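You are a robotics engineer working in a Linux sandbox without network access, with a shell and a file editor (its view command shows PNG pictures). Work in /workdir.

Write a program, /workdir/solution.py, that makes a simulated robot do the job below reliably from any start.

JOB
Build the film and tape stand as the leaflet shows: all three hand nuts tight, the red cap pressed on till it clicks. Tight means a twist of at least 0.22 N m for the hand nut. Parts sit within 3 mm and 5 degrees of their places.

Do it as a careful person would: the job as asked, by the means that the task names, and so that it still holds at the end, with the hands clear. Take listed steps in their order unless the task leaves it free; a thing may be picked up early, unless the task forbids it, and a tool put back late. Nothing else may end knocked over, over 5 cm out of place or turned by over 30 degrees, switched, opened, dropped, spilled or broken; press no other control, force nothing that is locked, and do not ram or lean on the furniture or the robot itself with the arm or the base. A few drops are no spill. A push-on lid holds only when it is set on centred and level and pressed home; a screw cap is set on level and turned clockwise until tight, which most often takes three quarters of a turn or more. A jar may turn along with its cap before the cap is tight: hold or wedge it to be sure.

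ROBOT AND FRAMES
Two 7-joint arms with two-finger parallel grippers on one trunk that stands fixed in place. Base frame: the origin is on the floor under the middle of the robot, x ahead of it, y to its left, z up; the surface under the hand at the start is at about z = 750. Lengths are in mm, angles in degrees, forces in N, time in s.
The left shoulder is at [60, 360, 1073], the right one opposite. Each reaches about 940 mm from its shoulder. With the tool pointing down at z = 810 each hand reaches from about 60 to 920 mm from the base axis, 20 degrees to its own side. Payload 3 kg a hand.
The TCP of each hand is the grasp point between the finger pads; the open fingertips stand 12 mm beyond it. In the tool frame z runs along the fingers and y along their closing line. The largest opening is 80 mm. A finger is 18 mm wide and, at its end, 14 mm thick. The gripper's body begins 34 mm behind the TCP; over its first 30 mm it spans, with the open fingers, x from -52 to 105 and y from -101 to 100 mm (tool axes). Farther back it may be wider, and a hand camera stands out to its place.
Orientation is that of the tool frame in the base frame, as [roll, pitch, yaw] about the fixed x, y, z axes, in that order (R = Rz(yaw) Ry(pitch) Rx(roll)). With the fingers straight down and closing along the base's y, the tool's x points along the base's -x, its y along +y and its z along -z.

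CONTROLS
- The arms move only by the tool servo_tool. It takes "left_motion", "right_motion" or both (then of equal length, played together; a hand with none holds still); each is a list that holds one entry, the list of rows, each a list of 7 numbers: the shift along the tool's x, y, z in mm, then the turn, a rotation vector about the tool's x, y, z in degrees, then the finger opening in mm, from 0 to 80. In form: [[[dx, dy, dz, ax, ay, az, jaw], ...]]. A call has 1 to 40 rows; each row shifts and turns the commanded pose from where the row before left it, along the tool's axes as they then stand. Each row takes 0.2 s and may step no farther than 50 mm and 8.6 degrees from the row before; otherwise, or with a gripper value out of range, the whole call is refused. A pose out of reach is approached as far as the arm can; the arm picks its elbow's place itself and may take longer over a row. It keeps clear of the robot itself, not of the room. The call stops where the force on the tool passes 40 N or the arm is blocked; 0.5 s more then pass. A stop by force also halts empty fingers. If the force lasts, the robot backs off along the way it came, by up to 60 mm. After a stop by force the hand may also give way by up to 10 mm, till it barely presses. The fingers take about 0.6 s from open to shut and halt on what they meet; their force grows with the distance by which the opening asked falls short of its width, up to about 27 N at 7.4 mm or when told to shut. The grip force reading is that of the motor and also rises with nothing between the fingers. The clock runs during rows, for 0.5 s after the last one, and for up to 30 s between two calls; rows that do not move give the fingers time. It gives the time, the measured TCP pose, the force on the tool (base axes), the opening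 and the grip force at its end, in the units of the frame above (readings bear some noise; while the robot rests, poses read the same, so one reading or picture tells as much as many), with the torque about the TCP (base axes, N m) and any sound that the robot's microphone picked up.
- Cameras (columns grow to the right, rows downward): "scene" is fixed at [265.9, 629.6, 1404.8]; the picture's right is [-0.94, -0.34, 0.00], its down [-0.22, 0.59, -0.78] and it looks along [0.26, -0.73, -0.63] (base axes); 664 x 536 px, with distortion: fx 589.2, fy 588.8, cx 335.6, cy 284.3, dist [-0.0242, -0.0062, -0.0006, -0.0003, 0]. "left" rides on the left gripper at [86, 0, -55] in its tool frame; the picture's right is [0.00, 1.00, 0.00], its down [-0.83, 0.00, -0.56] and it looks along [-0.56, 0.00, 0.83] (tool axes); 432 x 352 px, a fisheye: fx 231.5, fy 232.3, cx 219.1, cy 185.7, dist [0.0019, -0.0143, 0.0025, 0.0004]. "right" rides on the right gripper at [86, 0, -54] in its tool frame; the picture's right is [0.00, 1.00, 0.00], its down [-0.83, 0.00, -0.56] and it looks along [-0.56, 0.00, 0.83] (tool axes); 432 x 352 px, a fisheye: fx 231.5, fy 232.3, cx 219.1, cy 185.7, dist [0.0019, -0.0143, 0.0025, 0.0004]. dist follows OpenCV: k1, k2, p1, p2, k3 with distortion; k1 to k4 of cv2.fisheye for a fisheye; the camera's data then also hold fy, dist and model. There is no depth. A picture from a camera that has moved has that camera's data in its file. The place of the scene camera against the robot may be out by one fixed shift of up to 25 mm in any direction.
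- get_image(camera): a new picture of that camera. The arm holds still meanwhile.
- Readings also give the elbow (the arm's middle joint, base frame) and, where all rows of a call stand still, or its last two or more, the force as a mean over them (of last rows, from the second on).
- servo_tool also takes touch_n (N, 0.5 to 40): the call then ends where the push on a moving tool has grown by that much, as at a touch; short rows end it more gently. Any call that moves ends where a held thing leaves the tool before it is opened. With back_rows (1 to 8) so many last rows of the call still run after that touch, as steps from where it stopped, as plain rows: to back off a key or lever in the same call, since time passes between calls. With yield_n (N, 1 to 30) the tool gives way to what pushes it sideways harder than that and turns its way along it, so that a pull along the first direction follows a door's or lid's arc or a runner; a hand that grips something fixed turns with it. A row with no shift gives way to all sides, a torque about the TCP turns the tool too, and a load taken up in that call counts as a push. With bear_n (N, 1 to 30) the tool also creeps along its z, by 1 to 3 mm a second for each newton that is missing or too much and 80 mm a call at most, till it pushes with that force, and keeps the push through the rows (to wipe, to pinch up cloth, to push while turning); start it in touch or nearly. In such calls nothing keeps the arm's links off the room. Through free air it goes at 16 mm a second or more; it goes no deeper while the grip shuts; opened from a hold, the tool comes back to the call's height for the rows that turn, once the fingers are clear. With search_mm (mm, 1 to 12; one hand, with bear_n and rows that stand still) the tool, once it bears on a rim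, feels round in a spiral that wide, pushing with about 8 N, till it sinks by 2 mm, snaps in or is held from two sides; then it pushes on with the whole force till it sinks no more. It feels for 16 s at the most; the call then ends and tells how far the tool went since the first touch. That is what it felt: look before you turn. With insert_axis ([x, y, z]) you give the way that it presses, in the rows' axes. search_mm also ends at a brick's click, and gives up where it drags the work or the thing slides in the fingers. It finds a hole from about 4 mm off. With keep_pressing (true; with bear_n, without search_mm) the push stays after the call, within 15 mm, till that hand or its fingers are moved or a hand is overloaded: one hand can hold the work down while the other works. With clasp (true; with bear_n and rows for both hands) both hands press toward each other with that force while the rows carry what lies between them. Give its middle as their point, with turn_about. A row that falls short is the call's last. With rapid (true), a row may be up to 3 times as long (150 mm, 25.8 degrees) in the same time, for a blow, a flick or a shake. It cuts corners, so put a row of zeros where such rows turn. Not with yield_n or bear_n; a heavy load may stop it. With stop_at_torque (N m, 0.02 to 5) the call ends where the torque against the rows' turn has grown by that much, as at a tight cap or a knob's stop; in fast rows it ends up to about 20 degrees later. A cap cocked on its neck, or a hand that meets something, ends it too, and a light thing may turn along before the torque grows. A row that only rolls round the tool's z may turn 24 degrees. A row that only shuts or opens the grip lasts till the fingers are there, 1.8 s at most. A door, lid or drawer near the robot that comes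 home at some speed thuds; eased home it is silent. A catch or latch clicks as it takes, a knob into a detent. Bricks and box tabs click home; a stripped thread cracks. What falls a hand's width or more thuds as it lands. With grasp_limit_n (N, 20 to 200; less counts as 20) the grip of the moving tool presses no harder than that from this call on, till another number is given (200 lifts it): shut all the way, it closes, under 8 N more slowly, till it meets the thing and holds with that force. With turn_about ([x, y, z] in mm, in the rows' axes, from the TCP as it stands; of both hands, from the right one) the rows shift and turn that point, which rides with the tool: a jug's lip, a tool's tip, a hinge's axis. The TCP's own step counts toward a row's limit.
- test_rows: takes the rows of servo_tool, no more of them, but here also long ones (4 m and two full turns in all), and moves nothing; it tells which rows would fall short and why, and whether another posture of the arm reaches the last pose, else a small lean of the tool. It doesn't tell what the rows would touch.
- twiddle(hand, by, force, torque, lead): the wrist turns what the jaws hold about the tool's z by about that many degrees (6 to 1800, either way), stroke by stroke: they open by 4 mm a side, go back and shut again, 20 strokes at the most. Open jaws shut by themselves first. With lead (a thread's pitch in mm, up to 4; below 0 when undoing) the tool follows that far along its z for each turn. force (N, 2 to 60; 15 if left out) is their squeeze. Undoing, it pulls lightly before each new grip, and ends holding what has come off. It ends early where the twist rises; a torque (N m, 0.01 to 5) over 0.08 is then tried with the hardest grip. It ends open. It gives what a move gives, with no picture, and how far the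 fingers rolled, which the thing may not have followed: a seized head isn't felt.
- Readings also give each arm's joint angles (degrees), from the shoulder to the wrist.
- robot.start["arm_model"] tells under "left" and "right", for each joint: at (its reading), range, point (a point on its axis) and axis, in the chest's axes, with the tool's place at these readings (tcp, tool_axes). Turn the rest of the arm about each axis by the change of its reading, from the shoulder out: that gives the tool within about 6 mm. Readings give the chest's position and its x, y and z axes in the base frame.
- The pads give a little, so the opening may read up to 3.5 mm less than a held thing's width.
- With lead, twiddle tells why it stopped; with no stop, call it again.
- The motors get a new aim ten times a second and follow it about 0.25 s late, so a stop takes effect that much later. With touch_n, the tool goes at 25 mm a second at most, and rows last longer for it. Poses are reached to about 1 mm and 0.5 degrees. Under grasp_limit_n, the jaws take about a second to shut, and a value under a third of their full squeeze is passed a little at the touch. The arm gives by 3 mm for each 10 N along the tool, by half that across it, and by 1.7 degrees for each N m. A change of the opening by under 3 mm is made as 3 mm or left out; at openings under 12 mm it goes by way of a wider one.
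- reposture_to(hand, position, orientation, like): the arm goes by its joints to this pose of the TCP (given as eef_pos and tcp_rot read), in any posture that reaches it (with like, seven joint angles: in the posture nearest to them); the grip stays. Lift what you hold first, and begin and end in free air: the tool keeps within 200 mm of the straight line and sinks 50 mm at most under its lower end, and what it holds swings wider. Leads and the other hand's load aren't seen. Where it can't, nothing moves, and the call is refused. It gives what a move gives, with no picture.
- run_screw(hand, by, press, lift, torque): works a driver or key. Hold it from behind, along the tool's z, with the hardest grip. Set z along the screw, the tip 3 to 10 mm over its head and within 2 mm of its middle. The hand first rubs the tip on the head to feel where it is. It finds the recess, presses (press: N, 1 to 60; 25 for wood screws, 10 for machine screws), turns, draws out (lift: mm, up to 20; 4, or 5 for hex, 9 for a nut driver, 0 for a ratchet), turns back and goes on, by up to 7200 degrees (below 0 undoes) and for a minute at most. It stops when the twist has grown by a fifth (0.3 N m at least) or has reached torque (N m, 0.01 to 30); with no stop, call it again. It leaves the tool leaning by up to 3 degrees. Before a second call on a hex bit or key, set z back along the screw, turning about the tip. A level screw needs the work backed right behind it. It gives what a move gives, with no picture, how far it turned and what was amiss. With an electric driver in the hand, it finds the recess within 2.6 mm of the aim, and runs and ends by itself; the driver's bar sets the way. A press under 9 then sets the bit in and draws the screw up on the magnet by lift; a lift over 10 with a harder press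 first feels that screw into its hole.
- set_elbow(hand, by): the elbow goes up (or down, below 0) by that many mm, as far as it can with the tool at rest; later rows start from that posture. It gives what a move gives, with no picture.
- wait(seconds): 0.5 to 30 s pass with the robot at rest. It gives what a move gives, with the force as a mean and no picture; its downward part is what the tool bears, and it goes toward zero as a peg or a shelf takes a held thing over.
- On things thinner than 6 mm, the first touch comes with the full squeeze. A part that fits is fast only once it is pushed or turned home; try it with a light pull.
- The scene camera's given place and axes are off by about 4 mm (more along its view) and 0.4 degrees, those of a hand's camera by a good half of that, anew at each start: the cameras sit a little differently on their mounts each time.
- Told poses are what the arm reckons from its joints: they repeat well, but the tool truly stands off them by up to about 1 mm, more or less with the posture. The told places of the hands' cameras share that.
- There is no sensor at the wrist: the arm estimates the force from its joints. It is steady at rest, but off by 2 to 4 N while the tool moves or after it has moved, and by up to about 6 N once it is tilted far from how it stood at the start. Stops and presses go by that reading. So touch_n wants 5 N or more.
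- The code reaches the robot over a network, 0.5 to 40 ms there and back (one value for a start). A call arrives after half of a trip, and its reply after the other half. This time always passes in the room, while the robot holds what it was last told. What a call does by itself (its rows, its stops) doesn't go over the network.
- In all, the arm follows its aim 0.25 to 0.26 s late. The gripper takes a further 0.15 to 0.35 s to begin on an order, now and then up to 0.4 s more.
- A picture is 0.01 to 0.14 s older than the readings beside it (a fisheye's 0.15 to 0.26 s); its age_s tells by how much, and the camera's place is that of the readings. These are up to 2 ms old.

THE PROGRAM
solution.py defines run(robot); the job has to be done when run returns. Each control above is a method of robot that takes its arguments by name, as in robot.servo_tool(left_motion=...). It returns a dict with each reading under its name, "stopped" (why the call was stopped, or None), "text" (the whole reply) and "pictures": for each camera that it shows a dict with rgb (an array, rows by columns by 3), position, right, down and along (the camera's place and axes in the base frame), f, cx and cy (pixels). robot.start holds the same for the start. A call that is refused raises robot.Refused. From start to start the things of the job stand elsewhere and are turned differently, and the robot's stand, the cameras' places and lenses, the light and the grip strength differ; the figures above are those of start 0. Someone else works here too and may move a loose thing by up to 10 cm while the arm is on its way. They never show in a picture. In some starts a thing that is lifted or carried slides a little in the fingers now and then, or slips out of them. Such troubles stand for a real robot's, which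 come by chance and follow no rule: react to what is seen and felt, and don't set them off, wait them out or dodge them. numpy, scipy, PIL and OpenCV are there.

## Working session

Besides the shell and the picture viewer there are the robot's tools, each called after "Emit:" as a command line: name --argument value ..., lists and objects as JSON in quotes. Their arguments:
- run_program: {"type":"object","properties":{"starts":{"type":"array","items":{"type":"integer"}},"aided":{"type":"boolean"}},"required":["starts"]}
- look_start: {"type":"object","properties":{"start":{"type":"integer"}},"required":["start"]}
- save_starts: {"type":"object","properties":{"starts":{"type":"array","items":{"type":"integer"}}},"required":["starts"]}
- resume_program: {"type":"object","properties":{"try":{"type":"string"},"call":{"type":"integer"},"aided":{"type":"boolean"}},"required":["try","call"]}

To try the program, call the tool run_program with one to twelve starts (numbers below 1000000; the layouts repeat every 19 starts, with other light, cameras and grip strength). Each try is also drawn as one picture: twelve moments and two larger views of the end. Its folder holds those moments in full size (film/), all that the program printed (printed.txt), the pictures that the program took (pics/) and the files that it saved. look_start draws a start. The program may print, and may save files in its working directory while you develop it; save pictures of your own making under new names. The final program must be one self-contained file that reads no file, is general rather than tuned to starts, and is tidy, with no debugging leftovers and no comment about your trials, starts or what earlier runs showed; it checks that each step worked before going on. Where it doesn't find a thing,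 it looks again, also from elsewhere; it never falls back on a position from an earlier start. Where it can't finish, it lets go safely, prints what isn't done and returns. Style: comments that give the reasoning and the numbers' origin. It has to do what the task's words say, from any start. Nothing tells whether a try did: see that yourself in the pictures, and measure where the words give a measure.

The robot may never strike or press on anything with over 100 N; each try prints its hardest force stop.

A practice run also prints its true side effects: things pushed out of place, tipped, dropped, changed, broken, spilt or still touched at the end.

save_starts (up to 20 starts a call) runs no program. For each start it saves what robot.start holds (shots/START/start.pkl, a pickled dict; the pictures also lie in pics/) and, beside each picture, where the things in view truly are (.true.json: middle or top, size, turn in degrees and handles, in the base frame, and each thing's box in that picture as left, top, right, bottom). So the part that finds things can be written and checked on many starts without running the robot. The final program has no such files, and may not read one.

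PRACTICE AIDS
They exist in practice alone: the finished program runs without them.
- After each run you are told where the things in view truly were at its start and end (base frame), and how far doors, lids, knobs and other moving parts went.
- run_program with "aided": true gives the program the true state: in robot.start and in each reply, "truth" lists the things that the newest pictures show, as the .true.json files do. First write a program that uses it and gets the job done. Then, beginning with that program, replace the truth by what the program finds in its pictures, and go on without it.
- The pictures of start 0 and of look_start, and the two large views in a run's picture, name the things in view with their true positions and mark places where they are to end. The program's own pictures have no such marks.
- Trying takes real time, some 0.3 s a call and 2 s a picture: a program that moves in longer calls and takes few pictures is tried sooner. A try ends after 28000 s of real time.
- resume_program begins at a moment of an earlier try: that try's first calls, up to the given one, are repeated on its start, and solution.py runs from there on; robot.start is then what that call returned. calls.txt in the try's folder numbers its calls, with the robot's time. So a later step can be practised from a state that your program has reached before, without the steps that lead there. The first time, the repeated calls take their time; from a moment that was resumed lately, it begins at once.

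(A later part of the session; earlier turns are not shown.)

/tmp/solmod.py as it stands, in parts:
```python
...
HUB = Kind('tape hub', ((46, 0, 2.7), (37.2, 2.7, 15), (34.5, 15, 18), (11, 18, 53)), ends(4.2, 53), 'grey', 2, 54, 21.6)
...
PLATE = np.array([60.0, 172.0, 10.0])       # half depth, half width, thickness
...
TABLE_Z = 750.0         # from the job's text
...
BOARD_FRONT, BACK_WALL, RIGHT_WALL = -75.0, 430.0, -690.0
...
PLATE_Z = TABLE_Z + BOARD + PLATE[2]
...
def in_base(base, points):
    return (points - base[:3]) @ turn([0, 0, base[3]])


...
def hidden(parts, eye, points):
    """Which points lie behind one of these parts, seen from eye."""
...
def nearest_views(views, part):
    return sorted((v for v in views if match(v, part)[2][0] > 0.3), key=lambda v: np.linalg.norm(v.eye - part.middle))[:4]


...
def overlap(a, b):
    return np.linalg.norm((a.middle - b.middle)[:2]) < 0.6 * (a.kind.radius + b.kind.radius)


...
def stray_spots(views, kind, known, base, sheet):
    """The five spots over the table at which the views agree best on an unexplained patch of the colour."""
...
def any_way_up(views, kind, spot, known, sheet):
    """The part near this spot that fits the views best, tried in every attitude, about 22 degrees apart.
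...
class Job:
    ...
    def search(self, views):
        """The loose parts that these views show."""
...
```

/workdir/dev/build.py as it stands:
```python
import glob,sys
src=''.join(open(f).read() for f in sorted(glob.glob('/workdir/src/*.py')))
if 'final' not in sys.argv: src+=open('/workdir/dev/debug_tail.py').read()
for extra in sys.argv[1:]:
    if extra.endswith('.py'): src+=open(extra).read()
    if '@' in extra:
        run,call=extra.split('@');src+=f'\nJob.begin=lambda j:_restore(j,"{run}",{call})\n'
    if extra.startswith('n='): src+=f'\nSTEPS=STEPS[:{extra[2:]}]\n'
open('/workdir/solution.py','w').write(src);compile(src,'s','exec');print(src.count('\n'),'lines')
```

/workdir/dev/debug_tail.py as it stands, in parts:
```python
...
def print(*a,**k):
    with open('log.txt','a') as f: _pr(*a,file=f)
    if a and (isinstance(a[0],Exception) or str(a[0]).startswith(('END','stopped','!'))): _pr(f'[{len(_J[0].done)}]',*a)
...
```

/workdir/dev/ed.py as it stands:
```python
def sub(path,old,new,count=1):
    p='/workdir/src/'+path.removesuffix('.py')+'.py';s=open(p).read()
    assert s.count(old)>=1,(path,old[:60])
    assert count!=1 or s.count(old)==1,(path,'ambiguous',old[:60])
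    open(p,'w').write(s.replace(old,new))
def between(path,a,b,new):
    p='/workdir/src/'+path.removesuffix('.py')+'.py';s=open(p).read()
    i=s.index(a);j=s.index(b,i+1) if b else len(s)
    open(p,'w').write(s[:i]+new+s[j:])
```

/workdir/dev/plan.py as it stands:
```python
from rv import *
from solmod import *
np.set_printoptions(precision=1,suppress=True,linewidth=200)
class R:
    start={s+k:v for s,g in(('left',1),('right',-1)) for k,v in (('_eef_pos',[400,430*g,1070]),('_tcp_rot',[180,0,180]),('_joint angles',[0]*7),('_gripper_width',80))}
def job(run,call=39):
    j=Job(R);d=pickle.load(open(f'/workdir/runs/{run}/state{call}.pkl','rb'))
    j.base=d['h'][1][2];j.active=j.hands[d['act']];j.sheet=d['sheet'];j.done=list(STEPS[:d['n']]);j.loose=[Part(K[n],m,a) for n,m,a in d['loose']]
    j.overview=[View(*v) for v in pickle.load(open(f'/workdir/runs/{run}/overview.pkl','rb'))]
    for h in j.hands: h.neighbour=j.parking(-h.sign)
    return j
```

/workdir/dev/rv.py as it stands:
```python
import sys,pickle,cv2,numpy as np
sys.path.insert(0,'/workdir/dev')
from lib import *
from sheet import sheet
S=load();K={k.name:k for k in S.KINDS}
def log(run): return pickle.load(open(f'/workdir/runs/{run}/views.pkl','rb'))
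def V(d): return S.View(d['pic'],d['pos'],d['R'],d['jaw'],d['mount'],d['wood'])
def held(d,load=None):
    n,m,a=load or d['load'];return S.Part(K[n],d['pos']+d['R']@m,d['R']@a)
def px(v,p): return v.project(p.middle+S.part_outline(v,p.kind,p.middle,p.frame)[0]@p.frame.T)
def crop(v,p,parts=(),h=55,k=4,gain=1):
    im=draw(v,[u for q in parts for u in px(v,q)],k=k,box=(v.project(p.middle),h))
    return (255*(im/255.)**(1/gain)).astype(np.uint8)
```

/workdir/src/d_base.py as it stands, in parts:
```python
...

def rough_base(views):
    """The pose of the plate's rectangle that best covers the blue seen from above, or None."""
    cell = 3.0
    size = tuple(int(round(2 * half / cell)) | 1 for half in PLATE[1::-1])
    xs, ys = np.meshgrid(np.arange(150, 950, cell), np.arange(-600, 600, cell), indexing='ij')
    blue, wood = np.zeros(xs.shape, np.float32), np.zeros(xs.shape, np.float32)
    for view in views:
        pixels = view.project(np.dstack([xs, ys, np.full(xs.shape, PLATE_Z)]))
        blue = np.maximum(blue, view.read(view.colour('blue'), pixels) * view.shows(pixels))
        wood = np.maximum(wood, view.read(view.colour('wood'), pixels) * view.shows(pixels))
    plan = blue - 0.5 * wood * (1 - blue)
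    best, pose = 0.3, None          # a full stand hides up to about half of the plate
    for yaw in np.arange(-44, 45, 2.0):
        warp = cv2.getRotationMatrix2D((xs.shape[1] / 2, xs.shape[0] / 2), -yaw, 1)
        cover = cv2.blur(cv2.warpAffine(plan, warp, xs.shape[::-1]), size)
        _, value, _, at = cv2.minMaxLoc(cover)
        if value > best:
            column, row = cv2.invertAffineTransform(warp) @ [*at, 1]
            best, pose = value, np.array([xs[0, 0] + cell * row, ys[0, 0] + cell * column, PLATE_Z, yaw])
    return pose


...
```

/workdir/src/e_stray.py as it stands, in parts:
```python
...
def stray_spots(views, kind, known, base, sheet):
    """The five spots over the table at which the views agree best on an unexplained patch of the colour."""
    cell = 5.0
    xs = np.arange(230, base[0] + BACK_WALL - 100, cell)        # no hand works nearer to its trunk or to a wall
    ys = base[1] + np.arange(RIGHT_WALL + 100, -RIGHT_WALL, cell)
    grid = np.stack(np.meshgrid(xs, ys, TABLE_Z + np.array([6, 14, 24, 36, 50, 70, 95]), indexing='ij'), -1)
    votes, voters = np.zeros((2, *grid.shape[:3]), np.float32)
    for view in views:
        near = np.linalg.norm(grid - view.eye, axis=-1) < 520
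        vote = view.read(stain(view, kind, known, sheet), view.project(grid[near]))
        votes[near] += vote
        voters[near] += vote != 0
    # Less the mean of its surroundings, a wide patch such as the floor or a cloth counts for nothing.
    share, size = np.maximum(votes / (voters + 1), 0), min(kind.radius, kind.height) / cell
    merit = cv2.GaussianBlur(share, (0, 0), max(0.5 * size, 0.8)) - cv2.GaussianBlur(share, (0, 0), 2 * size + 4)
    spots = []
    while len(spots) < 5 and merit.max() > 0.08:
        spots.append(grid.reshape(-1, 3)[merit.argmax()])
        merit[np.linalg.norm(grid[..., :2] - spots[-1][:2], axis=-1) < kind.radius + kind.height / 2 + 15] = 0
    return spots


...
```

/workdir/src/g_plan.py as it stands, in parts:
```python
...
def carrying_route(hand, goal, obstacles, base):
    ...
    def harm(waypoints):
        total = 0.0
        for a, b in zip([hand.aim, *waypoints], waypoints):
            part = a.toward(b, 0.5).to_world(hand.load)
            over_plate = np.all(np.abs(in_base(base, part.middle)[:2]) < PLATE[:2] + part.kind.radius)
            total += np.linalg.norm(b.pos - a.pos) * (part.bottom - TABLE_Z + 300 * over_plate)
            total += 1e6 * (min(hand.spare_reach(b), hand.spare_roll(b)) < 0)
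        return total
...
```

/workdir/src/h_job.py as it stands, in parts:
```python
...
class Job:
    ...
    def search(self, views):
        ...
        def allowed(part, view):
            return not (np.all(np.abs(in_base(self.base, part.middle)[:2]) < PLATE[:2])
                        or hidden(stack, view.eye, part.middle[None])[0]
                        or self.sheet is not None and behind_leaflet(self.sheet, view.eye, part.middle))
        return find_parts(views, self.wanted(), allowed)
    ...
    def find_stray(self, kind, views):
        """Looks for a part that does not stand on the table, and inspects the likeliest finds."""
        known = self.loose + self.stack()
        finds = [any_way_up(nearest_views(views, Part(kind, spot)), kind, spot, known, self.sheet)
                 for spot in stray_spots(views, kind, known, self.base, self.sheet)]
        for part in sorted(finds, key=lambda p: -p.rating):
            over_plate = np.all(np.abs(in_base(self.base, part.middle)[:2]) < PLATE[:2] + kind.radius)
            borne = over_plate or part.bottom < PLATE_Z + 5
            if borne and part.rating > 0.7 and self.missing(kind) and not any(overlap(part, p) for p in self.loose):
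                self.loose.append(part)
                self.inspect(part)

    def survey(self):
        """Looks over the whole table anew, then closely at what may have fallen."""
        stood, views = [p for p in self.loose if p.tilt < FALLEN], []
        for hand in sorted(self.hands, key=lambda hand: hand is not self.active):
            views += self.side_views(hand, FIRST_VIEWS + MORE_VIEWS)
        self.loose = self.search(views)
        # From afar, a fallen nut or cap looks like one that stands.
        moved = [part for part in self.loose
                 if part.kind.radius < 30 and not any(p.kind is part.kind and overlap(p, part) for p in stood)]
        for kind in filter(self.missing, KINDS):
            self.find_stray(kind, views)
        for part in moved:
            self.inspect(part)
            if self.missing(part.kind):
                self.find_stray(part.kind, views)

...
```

View /workdir/pics/v.png

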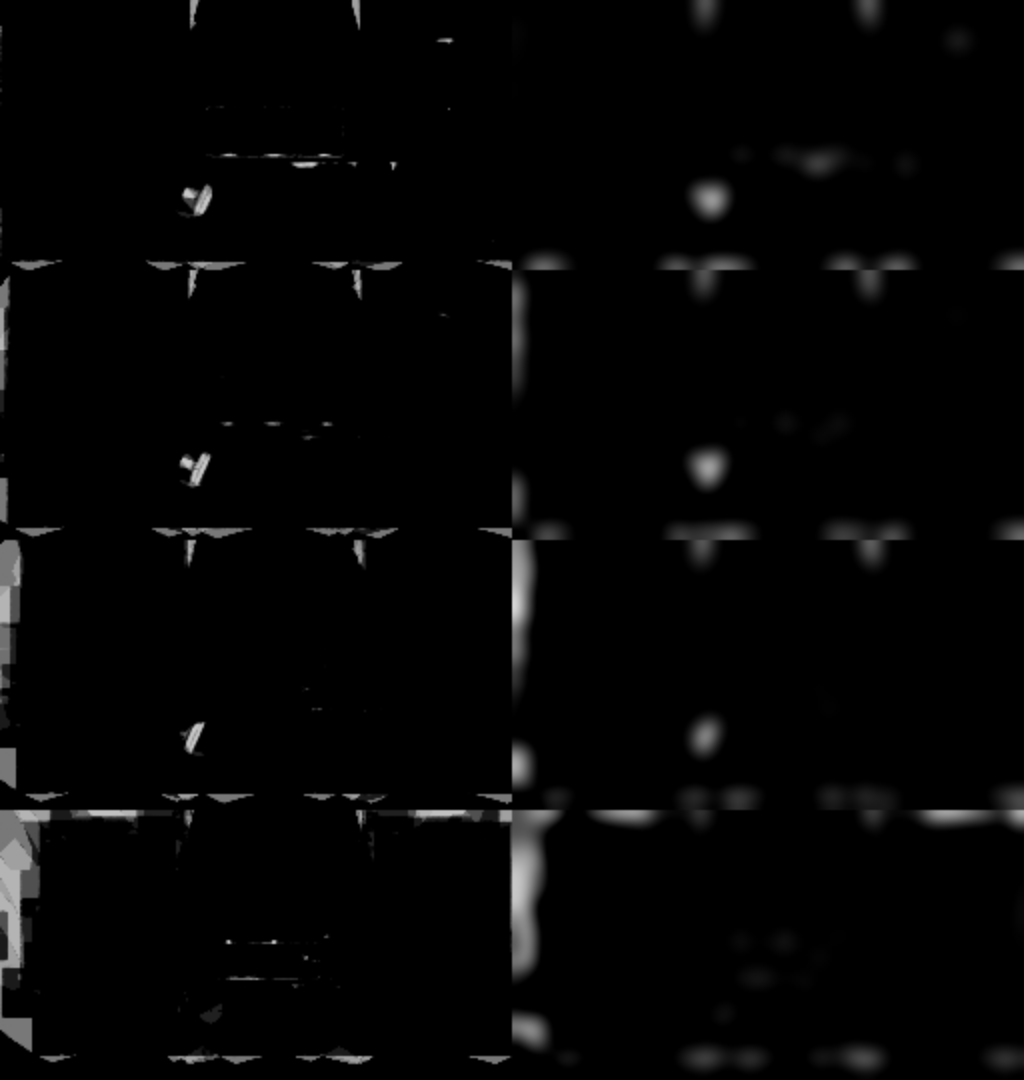

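```bash
cd /workdir && cat > /tmp/e.py <<'EOF'
from ed import *
sub('e_stray',"""    xs = np.arange(230, base[0] + BACK_WALL - 100, cell)        # no hand works nearer to its trunk or to a wall
    ys = base[1] + np.arange(RIGHT_WALL + 100, -RIGHT_WALL, cell)
""","""    xs = np.arange(230, base[0] + BACK_WALL - 100, cell)        # no hand works nearer to its trunk or to a wall
    ys = base[1] + np.arange(RIGHT_WALL + 100, -RIGHT_WALL - 100, cell)
""")
sub('e_stray',"""    spots = []
""","""    merit[(grid[..., 2] > PLATE_Z + kind.size) & ~over_plate(base, grid, kind.radius)] = 0     # nothing would bear it
    spots = []
""")
sub('d_base','''def rough_base(views):''','''def over_plate(base, points, margin=0.0):
    return np.all(np.abs(in_base(base, points)[..., :2]) < PLATE[:2] + margin, axis=-1)


def rough_base(views):''')
sub('g_plan',"""            over_plate = np.all(np.abs(in_base(base, part.middle)[:2]) < PLATE[:2] + part.kind.radius)
            total += np.linalg.norm(b.pos - a.pos) * (part.bottom - TABLE_Z + 300 * over_plate)
""","""            fall = part.bottom - TABLE_Z + 300 * over_plate(base, part.middle, part.kind.radius)
            total += np.linalg.norm(b.pos - a.pos) * fall
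""")
sub('h_job',"""            return not (np.all(np.abs(in_base(self.base, part.middle)[:2]) < PLATE[:2])
                        or hidden(stack, view.eye, part.middle[None])[0]
""","""            return not (over_plate(self.base, part.middle) or hidden(stack, view.eye, part.middle[None])[0]
""")
sub('h_job',"""            over_plate = np.all(np.abs(in_base(self.base, part.middle)[:2]) < PLATE[:2] + kind.radius)
            borne = over_plate or part.bottom < PLATE_Z + 5
""","""            borne = over_plate(self.base, part.middle, kind.radius) or part.bottom < PLATE_Z + 5
""")
EOF
dev/py /tmp/e.py; W=170 dev/lg 046_start81 0 3 | head -40; ls runs | tail -40; cat dev/planall.py
```

```text
BEGIN [ 522.9 -141.1  766.4   -0.1] [array([ 2.1,  2.2, -0.9,  0.3, -0.2,  0.1]), array([ 0.1, -1.3,  4.8,  0.1,  0. , -0. ])] [ 758.1 -139.7    0.1   28.6] 16 c 40
    l t=79 c44 touch [477.7 299.9 808. ] y-4 F[-0.1 -1.4  1.1] w44.0 g0.0  
    l t=80 c45 jaw [477.7 299.9 807.8] y-4 F[ 0.  -2.   0.5] w20.5 g36.1  
  load v19 foot=[-38.5   1.3  37.4] ax=[39.7 -0. ] r=0.94
! drop tape hub [-170.  129.] 802 100 [-27.   49.2   0. ]
    l t=90 c49 jaw [398.2  14.7 836.7] y-151 F[-0.6  0.2  3.6] w43.5 g0.1  
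SURVEY 16 of 16 [] 
    [('red tape roll', 668, 97, 779), ('cover disc', 513, -509, 766), ('cover disc', 513, -386, 766), ('clear tape roll', 681, 242, 780), ('tape hub', 418, 122, 779), ('b
! found tape hub m=[ 575.3 -613.   779.1] ax=[-6.2 -3.1] r=0.88 7 {(417.0, 121.0, 780.0): 5, (393.0, 11.0, 774.0): 124}
    r t=172 c86 touch [ 623.8 -360.4  791.3] y55 F[-0.7  0.8  1.1] w42.0 g0.0  
    r t=174 c87 jaw [ 623.8 -360.4  791.4] y55 F[-0.6  1.1  1.1] w20.5 g35.3  
  load v36 foot=[-25.3  -0.4  23.7] ax=[39.7 -0.1] r=1.17
! no drop
  rest [ 309.6 -142.2  785. ] y63 lean[-39.2  19.7] tilt 0
  load v37 foot=[-25.3  -0.   23.6] ax=[39.7 -0.1] r=1.15
    r t=195 c94 touch [ 310.3 -142.1  785.2] y63 F[-1.4  0.8  1.6] w20.5 g35.5  T
    r t=197 c95 jaw [ 310.4 -142.1  785.2] y63 F[-1.3  0.8  1.3] w42.5 g0.0  
SETDOWN film cone m=[ 311.2 -140.5  767.2] ax=[-0.1 -0. ] r=0.00
END t 202.9 calls 97 pics 38 cpu 35
037_start94
038_start73
039_start5
040_start14
041_start16
042_start57
042_start58
042_start59
042_start63
042_start64
042_start67
042_start68
042_start69
043_start58
044_start58
044_start59
044_start63
044_start71
044_start74
044_start75
044_start80
044_start85
045_start76
045_start77
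045_start78
045_start81
045_start82
045_start83
045_start86
045_start87
045_start88
045_start89
045_start90
045_start91
046_start77
046_start78
046_start81
046_start82
046_start89
046_start91
from plan import *
import json,time,glob
def layout(s):
    T={}
    for f in glob.glob(f'/workdir/shots/{s}/pics/*.true.json'):
        j=json.load(open(f));j=j if isinstance(j,list) else j.get('things',j)
        for t in j: T[(t['name'],*t['centre'])]=t
    J=Job(R);g=[t for t in T.values() if t['name']=='film guide'][0]['centre'];b=np.array([g[0]-190,g[1]+300,766,0.])
    J.base=b;[setattr(h,"neighbour",J.parking(-h.sign)) for h in J.hands];J.sheet=np.array([b[0]+233,b[1],0,28.]);J.loose=[Part(K[t['name']],np.array(t['centre'],float)) for t in T.values()];return J
out=[]
def note(c,kind,tag=''):
    if c.cost>14 or tag: out.append(f"{tag}{kind.name.split()[-1]}:{c.hand.side[0]}({c.cost:.0f},y{c.pose.yaw:.0f},p{np.linalg.norm(c.pose.lean):.0f},s{c.hand.spare_reach(c.pose):.0f})")
def pick(j,part,step):
    for _ in range(5):
        c=j.choose_hand(part,step)
        if c: break
        j.make_way(part)
    note(c,part.kind,'' if step else 'CLEAR ');h=c.hand;j.active=h;h.aim=h.pose=j.source=c.pose;h.load=c.pose.to_tool(part);h.hold=c.hold;j.loose.remove(part);return h
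def travel(j,h,g,jaw=None): h.aim=h.pose=g
def move(h,*g,**o):
    if g: h.aim=h.pose=g[-1]
def drag(j,p,t,s): out.append(f'DRAG {s.round()} cost{t.cost:.0f} y{t.pose.yaw:.0f} p{np.linalg.norm(t.pose.lean):.0f}');p.middle=p.middle+s
Job.drag=drag
Job.pick=pick;Job.travel=travel;Hand.move=move;Hand.measure_load=lambda h:None;Job.plain=lambda j,s,r:True
_sd=Job.set_down
def sd(j,h,away=False):
    _sd(j,h,away);p=j.loose[-1];p.middle=p.middle+3*UP;out.append(f'down{(p.middle-j.base[:3])[:2].round()}')
Job.set_down=sd
if __name__=='__main__':
  for s in map(int,sys.argv[1:]) if sys.argv[1:] else range(19):
    J=layout(s);out.clear();t0=time.time()
    try:
        for step in STEPS:
            h=J.fetch(step);c=J.choose_place(h,h.load,step)
            if c.cost>14: note(c,step[0],'place ')
            h.aim=c.pose;h.load=None;J.done.append(step)
    except Trouble as t: out.append('FAIL '+str(t))
    print(s,f'{time.time()-t0:.0f}s',' '.join(out))
```

```bash
cd /workdir && cat > /tmp/s2.py <<'EOF'
from plan import *
import sys,time
for run,rng,sh in (('046_start77',(20,36),[807.5,-40.9,-0.1,28.]),('046_start81',(20,36),[758.1,-139.7,.1,28.6]),('046_start78',(20,36),None),('046_start82',(20,36),None)):
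    L=log(run);vs=[V(d) for d in L[slice(*rng)]];b=L[rng[0]]['base']
    j=Job(R);j.base=b;j.sheet=np.array(sh if sh else [b[0]+234,b[1],0,28.]);j.loose=j.search(vs)
    print(run,[(p.kind.name[-8:],round(p.rating,2),int(p.evidence)) for p in j.loose])
    for p in j.loose:
        if p.kind.radius>30:
            q=any_way_up(nearest_views(vs,p),p.kind,p.middle,[o for o in j.loose if o is not p],j.sheet)
            print('  ',p.kind.name,p.middle,f'{p.tilt:.0f} {p.rating:.2f} ->',q.middle,f'{q.tilt:.0f} {q.rating:.2f} {q.evidence:.0f}')
    print('  spots',np.array(stray_spots(vs,HUB,j.loose,b,j.sheet)))
EOF
time dev/py /tmp/s2.py
```

```text
046_start77 [('ape roll', np.float64(1.29), 486), ('ver disc', np.float64(1.24), 344), ('tape hub', np.float64(1.1), 328), ('ape roll', np.float64(1.08), 305), ('ver disc', np.float64(1.26), 261), ('ilm roll', np.float64(1.05), 252), ('ilm cone', np.float64(1.19), 210), ('hand nut', np.float64(1.3), 192), ('hand nut', np.float64(1.31), 187), ('lm guide', np.float64(1.18), 185), ('hand nut', np.float64(1.28), 184), ('ilm seat', np.float64(1.11), 179), ('rake pad', np.float64(1.26), 171), ('s spacer', np.float64(1.25), 86), ('pin cap', np.float64(1.27), 68)]
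   red tape roll [718.5 195.5 779.4] 0 1.29 -> [717.5 195.2 780.4] 4 1.28 507
   cover disc [ 562.8 -411.1  765.6] 0 1.24 -> [ 562.6 -411.1  766. ] 0 1.24 345
   tape hub [491.3 344.6 780.3] 7 1.10 -> [491.3 344.6 780.4] 7 1.10 329
   clear tape roll [730.8 334.4 779.7] 0 1.08 -> [730.7 334.4 779.8] 0 1.08 306
   cover disc [ 467.7 -288.1  763. ] 5 1.26 -> [ 467.8 -288.2  763.6] 4 1.25 261
  spots [[ 410.   153.6  774. ]
 [ 230.   113.6  764. ]
 [ 230.  -631.4  756. ]
 [ 900.  -251.4  800. ]
 [ 230.  -316.4  756. ]]
046_start81 [('ape roll', np.float64(1.25), 440), ('ver disc', np.float64(1.24), 340), ('ver disc', np.float64(1.19), 328), ('ape roll', np.float64(1.04), 280), ('tape hub', np.float64(1.1), 269), ('ilm roll', np.float64(1.05), 260), ('ilm cone', np.float64(1.17), 213), ('lm guide', np.float64(1.18), 194), ('ilm seat', np.float64(1.13), 190), ('hand nut', np.float64(1.28), 187), ('hand nut', np.float64(1.27), 174), ('hand nut', np.float64(1.22), 174), ('rake pad', np.float64(1.22), 159), ('s spacer', np.float64(1.22), 82), ('pin cap', np.float64(1.24), 62), ('tape hub', np.float64(0.88), 26)]
   red tape roll [668.4  97.2 778.9] 0 1.25 -> [668.4  97.2 779. ] 0 1.25 441
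   cover disc [ 513.1 -509.3  766. ] 0 1.24 -> [ 513.  -509.3  766.3] 0 1.24 342
   cover disc [ 512.9 -385.5  766.3] 0 1.19 -> [ 512.9 -385.5  766.4] 0 1.19 329
   clear tape roll [681.1 242.2 779.8] 0 1.04 -> [681.1 242.2 779.8] 0 1.05 281
   tape hub [417.5 121.6 778.5] 5 1.10 -> [417.6 121.6 778.9] 4 1.10 269
   tape hub [ 575.3 -613.   779.1] 7 0.88 -> [ 605.5 -569.5  777.6] 120 0.56 -3
  spots [[ 385.    -1.1  774. ]
 [ 430.  -391.1  756. ]
 [ 850.  -351.1  800. ]
 [ 850.    73.9  800. ]]
046_start78 [('ape roll', np.float64(1.23), 474), ('ver disc', np.float64(1.24), 343), ('tape hub', np.float64(1.02), 311), ('ape roll', np.float64(1.03), 288), ('ver disc', np.float64(1.24), 254), ('ilm roll', np.float64(1.24), 227), ('ilm seat', np.float64(1.11), 224), ('ilm cone', np.float64(1.16), 206), ('lm guide', np.float64(1.17), 187), ('hand nut', np.float64(1.31), 182), ('hand nut', np.float64(1.3), 179), ('hand nut', np.float64(1.3), 178), ('s spacer', np.float64(1.25), 85), ('rake pad', np.float64(1.05), 82), ('pin cap', np.float64(1.24), 64)]
   red tape roll [768.2 245.  779.1] 0 1.23 -> [768.2 244.9 779.3] 1 1.23 475
   cover disc [ 611.1 -357.8  764.3] 1 1.24 -> [ 611.2 -357.7  764.6] 0 1.24 343
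   tape hub [584.4 318.7 781.4] 0 1.02 -> [584.4 318.7 781.7] 0 1.03 314
   clear tape roll [768.2 376.6 779.8] 0 1.03 -> [768.1 376.6 779.9] 0 1.03 288
   cover disc [ 520.6 -224.7  762.2] 6 1.24 -> [ 520.6 -224.9  763.8] 4 1.23 252
  spots [[ 460.   -34.4  764. ]
 [ 950.  -199.4  800. ]
 [ 285.  -149.4  756. ]
 [ 290.   185.6  764. ]
 [ 950.   220.6  800. ]]
046_start82 []
  spots []
real	2m15.545s
user	2m13.546s
sys	0m0.633s
```

```bash
cd /workdir && cat > /tmp/e.py <<'EOF'
from ed import *
sub('h_job',"""        # From afar, a fallen nut or cap looks like one that stands.
        moved = [part for part in self.loose
                 if part.kind.radius < 30 and not any(p.kind is part.kind and overlap(p, part) for p in stood)]
""","""        # From afar, a fallen part can look like one that stands, and another thing's rim like the missing part.
        moved = [part for part in self.loose if not any(p.kind is part.kind and overlap(p, part) for p in stood)]
""")
EOF
dev/py /tmp/e.py; python3 dev/build.py; rm -rf /tmp/src_047; cp -r src /tmp/src_047; time timeout 560 dev/py -u dev/planall.py 2>&1 | cut -c1-330
```

```text
2071 lines
0 13s pad:r(87,y51,p20,s61) down[-209.    0.] nut:r(17,y162,p0,s117)
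1 16s seat:r(64,y34,p20,s26) down[-212.    0.] spacer:r(43,y206,p0,s54) nut:l(15,y-142,p0,s47)
2 11s cap:r(32,y-41,p0,s17) spacer:r(19,y-34,p0,s54) nut:l(57,y-16,p8,s14) down[-202.    0.]
3 12s pad:r(52,y7,p14,s22) down[-209.    0.] seat:r(15,y59,p0,s167) spacer:r(26,y179,p0,s131) nut:r(35,y158,p0,s84) nut:r(36,y152,p0,s62)
4 17s pad:r(60,y131,p14,s227) down[-209.    0.] cap:r(21,y-1,p0,s106) nut:l(25,y-23,p0,s47) nut:l(15,y5,p0,s8) nut:r(57,y180,p14,s145) down[-202.    0.]
5 10s 
6 16s cap:l(68,y-181,p20,s133) down[-194.    0.]
7 23s CLEAR guide:r(-3,y-3,p0,s48) down[-196. -280.] DRAG [-22. -28.   0.] cost11 y-97 p14 pad:r(54,y28,p14,s14) down[-209.    0.] nut:l(55,y-3,p14,s22) down[-202.  -40.] nut:l(89,y-32,p8,s23) down[-202.    0.]
8 21s CLEAR guide:r(-3,y4,p0,s51) down[-196. -280.] DRAG [ -8. -50.   0.] cost26 y174 p26 CLEAR roll:r(-8,y4,p0,s104) down[-213. -160.] pad:r(82,y181,p32,s5) down[-209.    0.] cap:r(69,y170,p8,s22) down[-194.    0.] spacer:r(15,y145,p0,s66) nut:r(67,y-8,p14,s15) down[-202.   40.]
9 14s nut:r(63,y174,p14,s171) down[-202.    0.]
10 11s nut:l(15,y18,p0,s33)
11 18s spacer:r(39,y174,p0,s127) nut:l(61,y-177,p20,s108) down[-202.    0.]
12 13s cap:r(52,y-37,p14,s120) down[-194.    0.] spacer:r(73,y6,p8,s24) down[-195.    0.] nut:r(36,y-19,p0,s38)
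13 11s seat:r(29,y9,p0,s39) cap:r(32,y118,p0,s147) spacer:r(15,y132,p0,s127)
14 12s spacer:l(35,y-172,p0,s146)
15 12s pad:r(97,y67,p20,s21) down[-209.    0.] spacer:r(23,y-3,p0,s66) nut:l(17,y-199,p0,s103)
16 11s pad:r(63,y34,p14,s9) down[-209.    0.] nut:r(21,y2,p0,s34)
17 12s cap:r(79,y22,p8,s117) down[-194.    0.] spacer:r(39,y201,p0,s200)
18 16s CLEAR roll:r(-5,y-4,p0,s97) down[-213.  -80.] cap:r(20,y-3,p0,s56) spacer:r(73,y180,p20,s93) down[-195.    0.] nut:r(39,y136,p0,s192)
real	4m28.939s
user	4m11.927s
sys	0m15.640s
```

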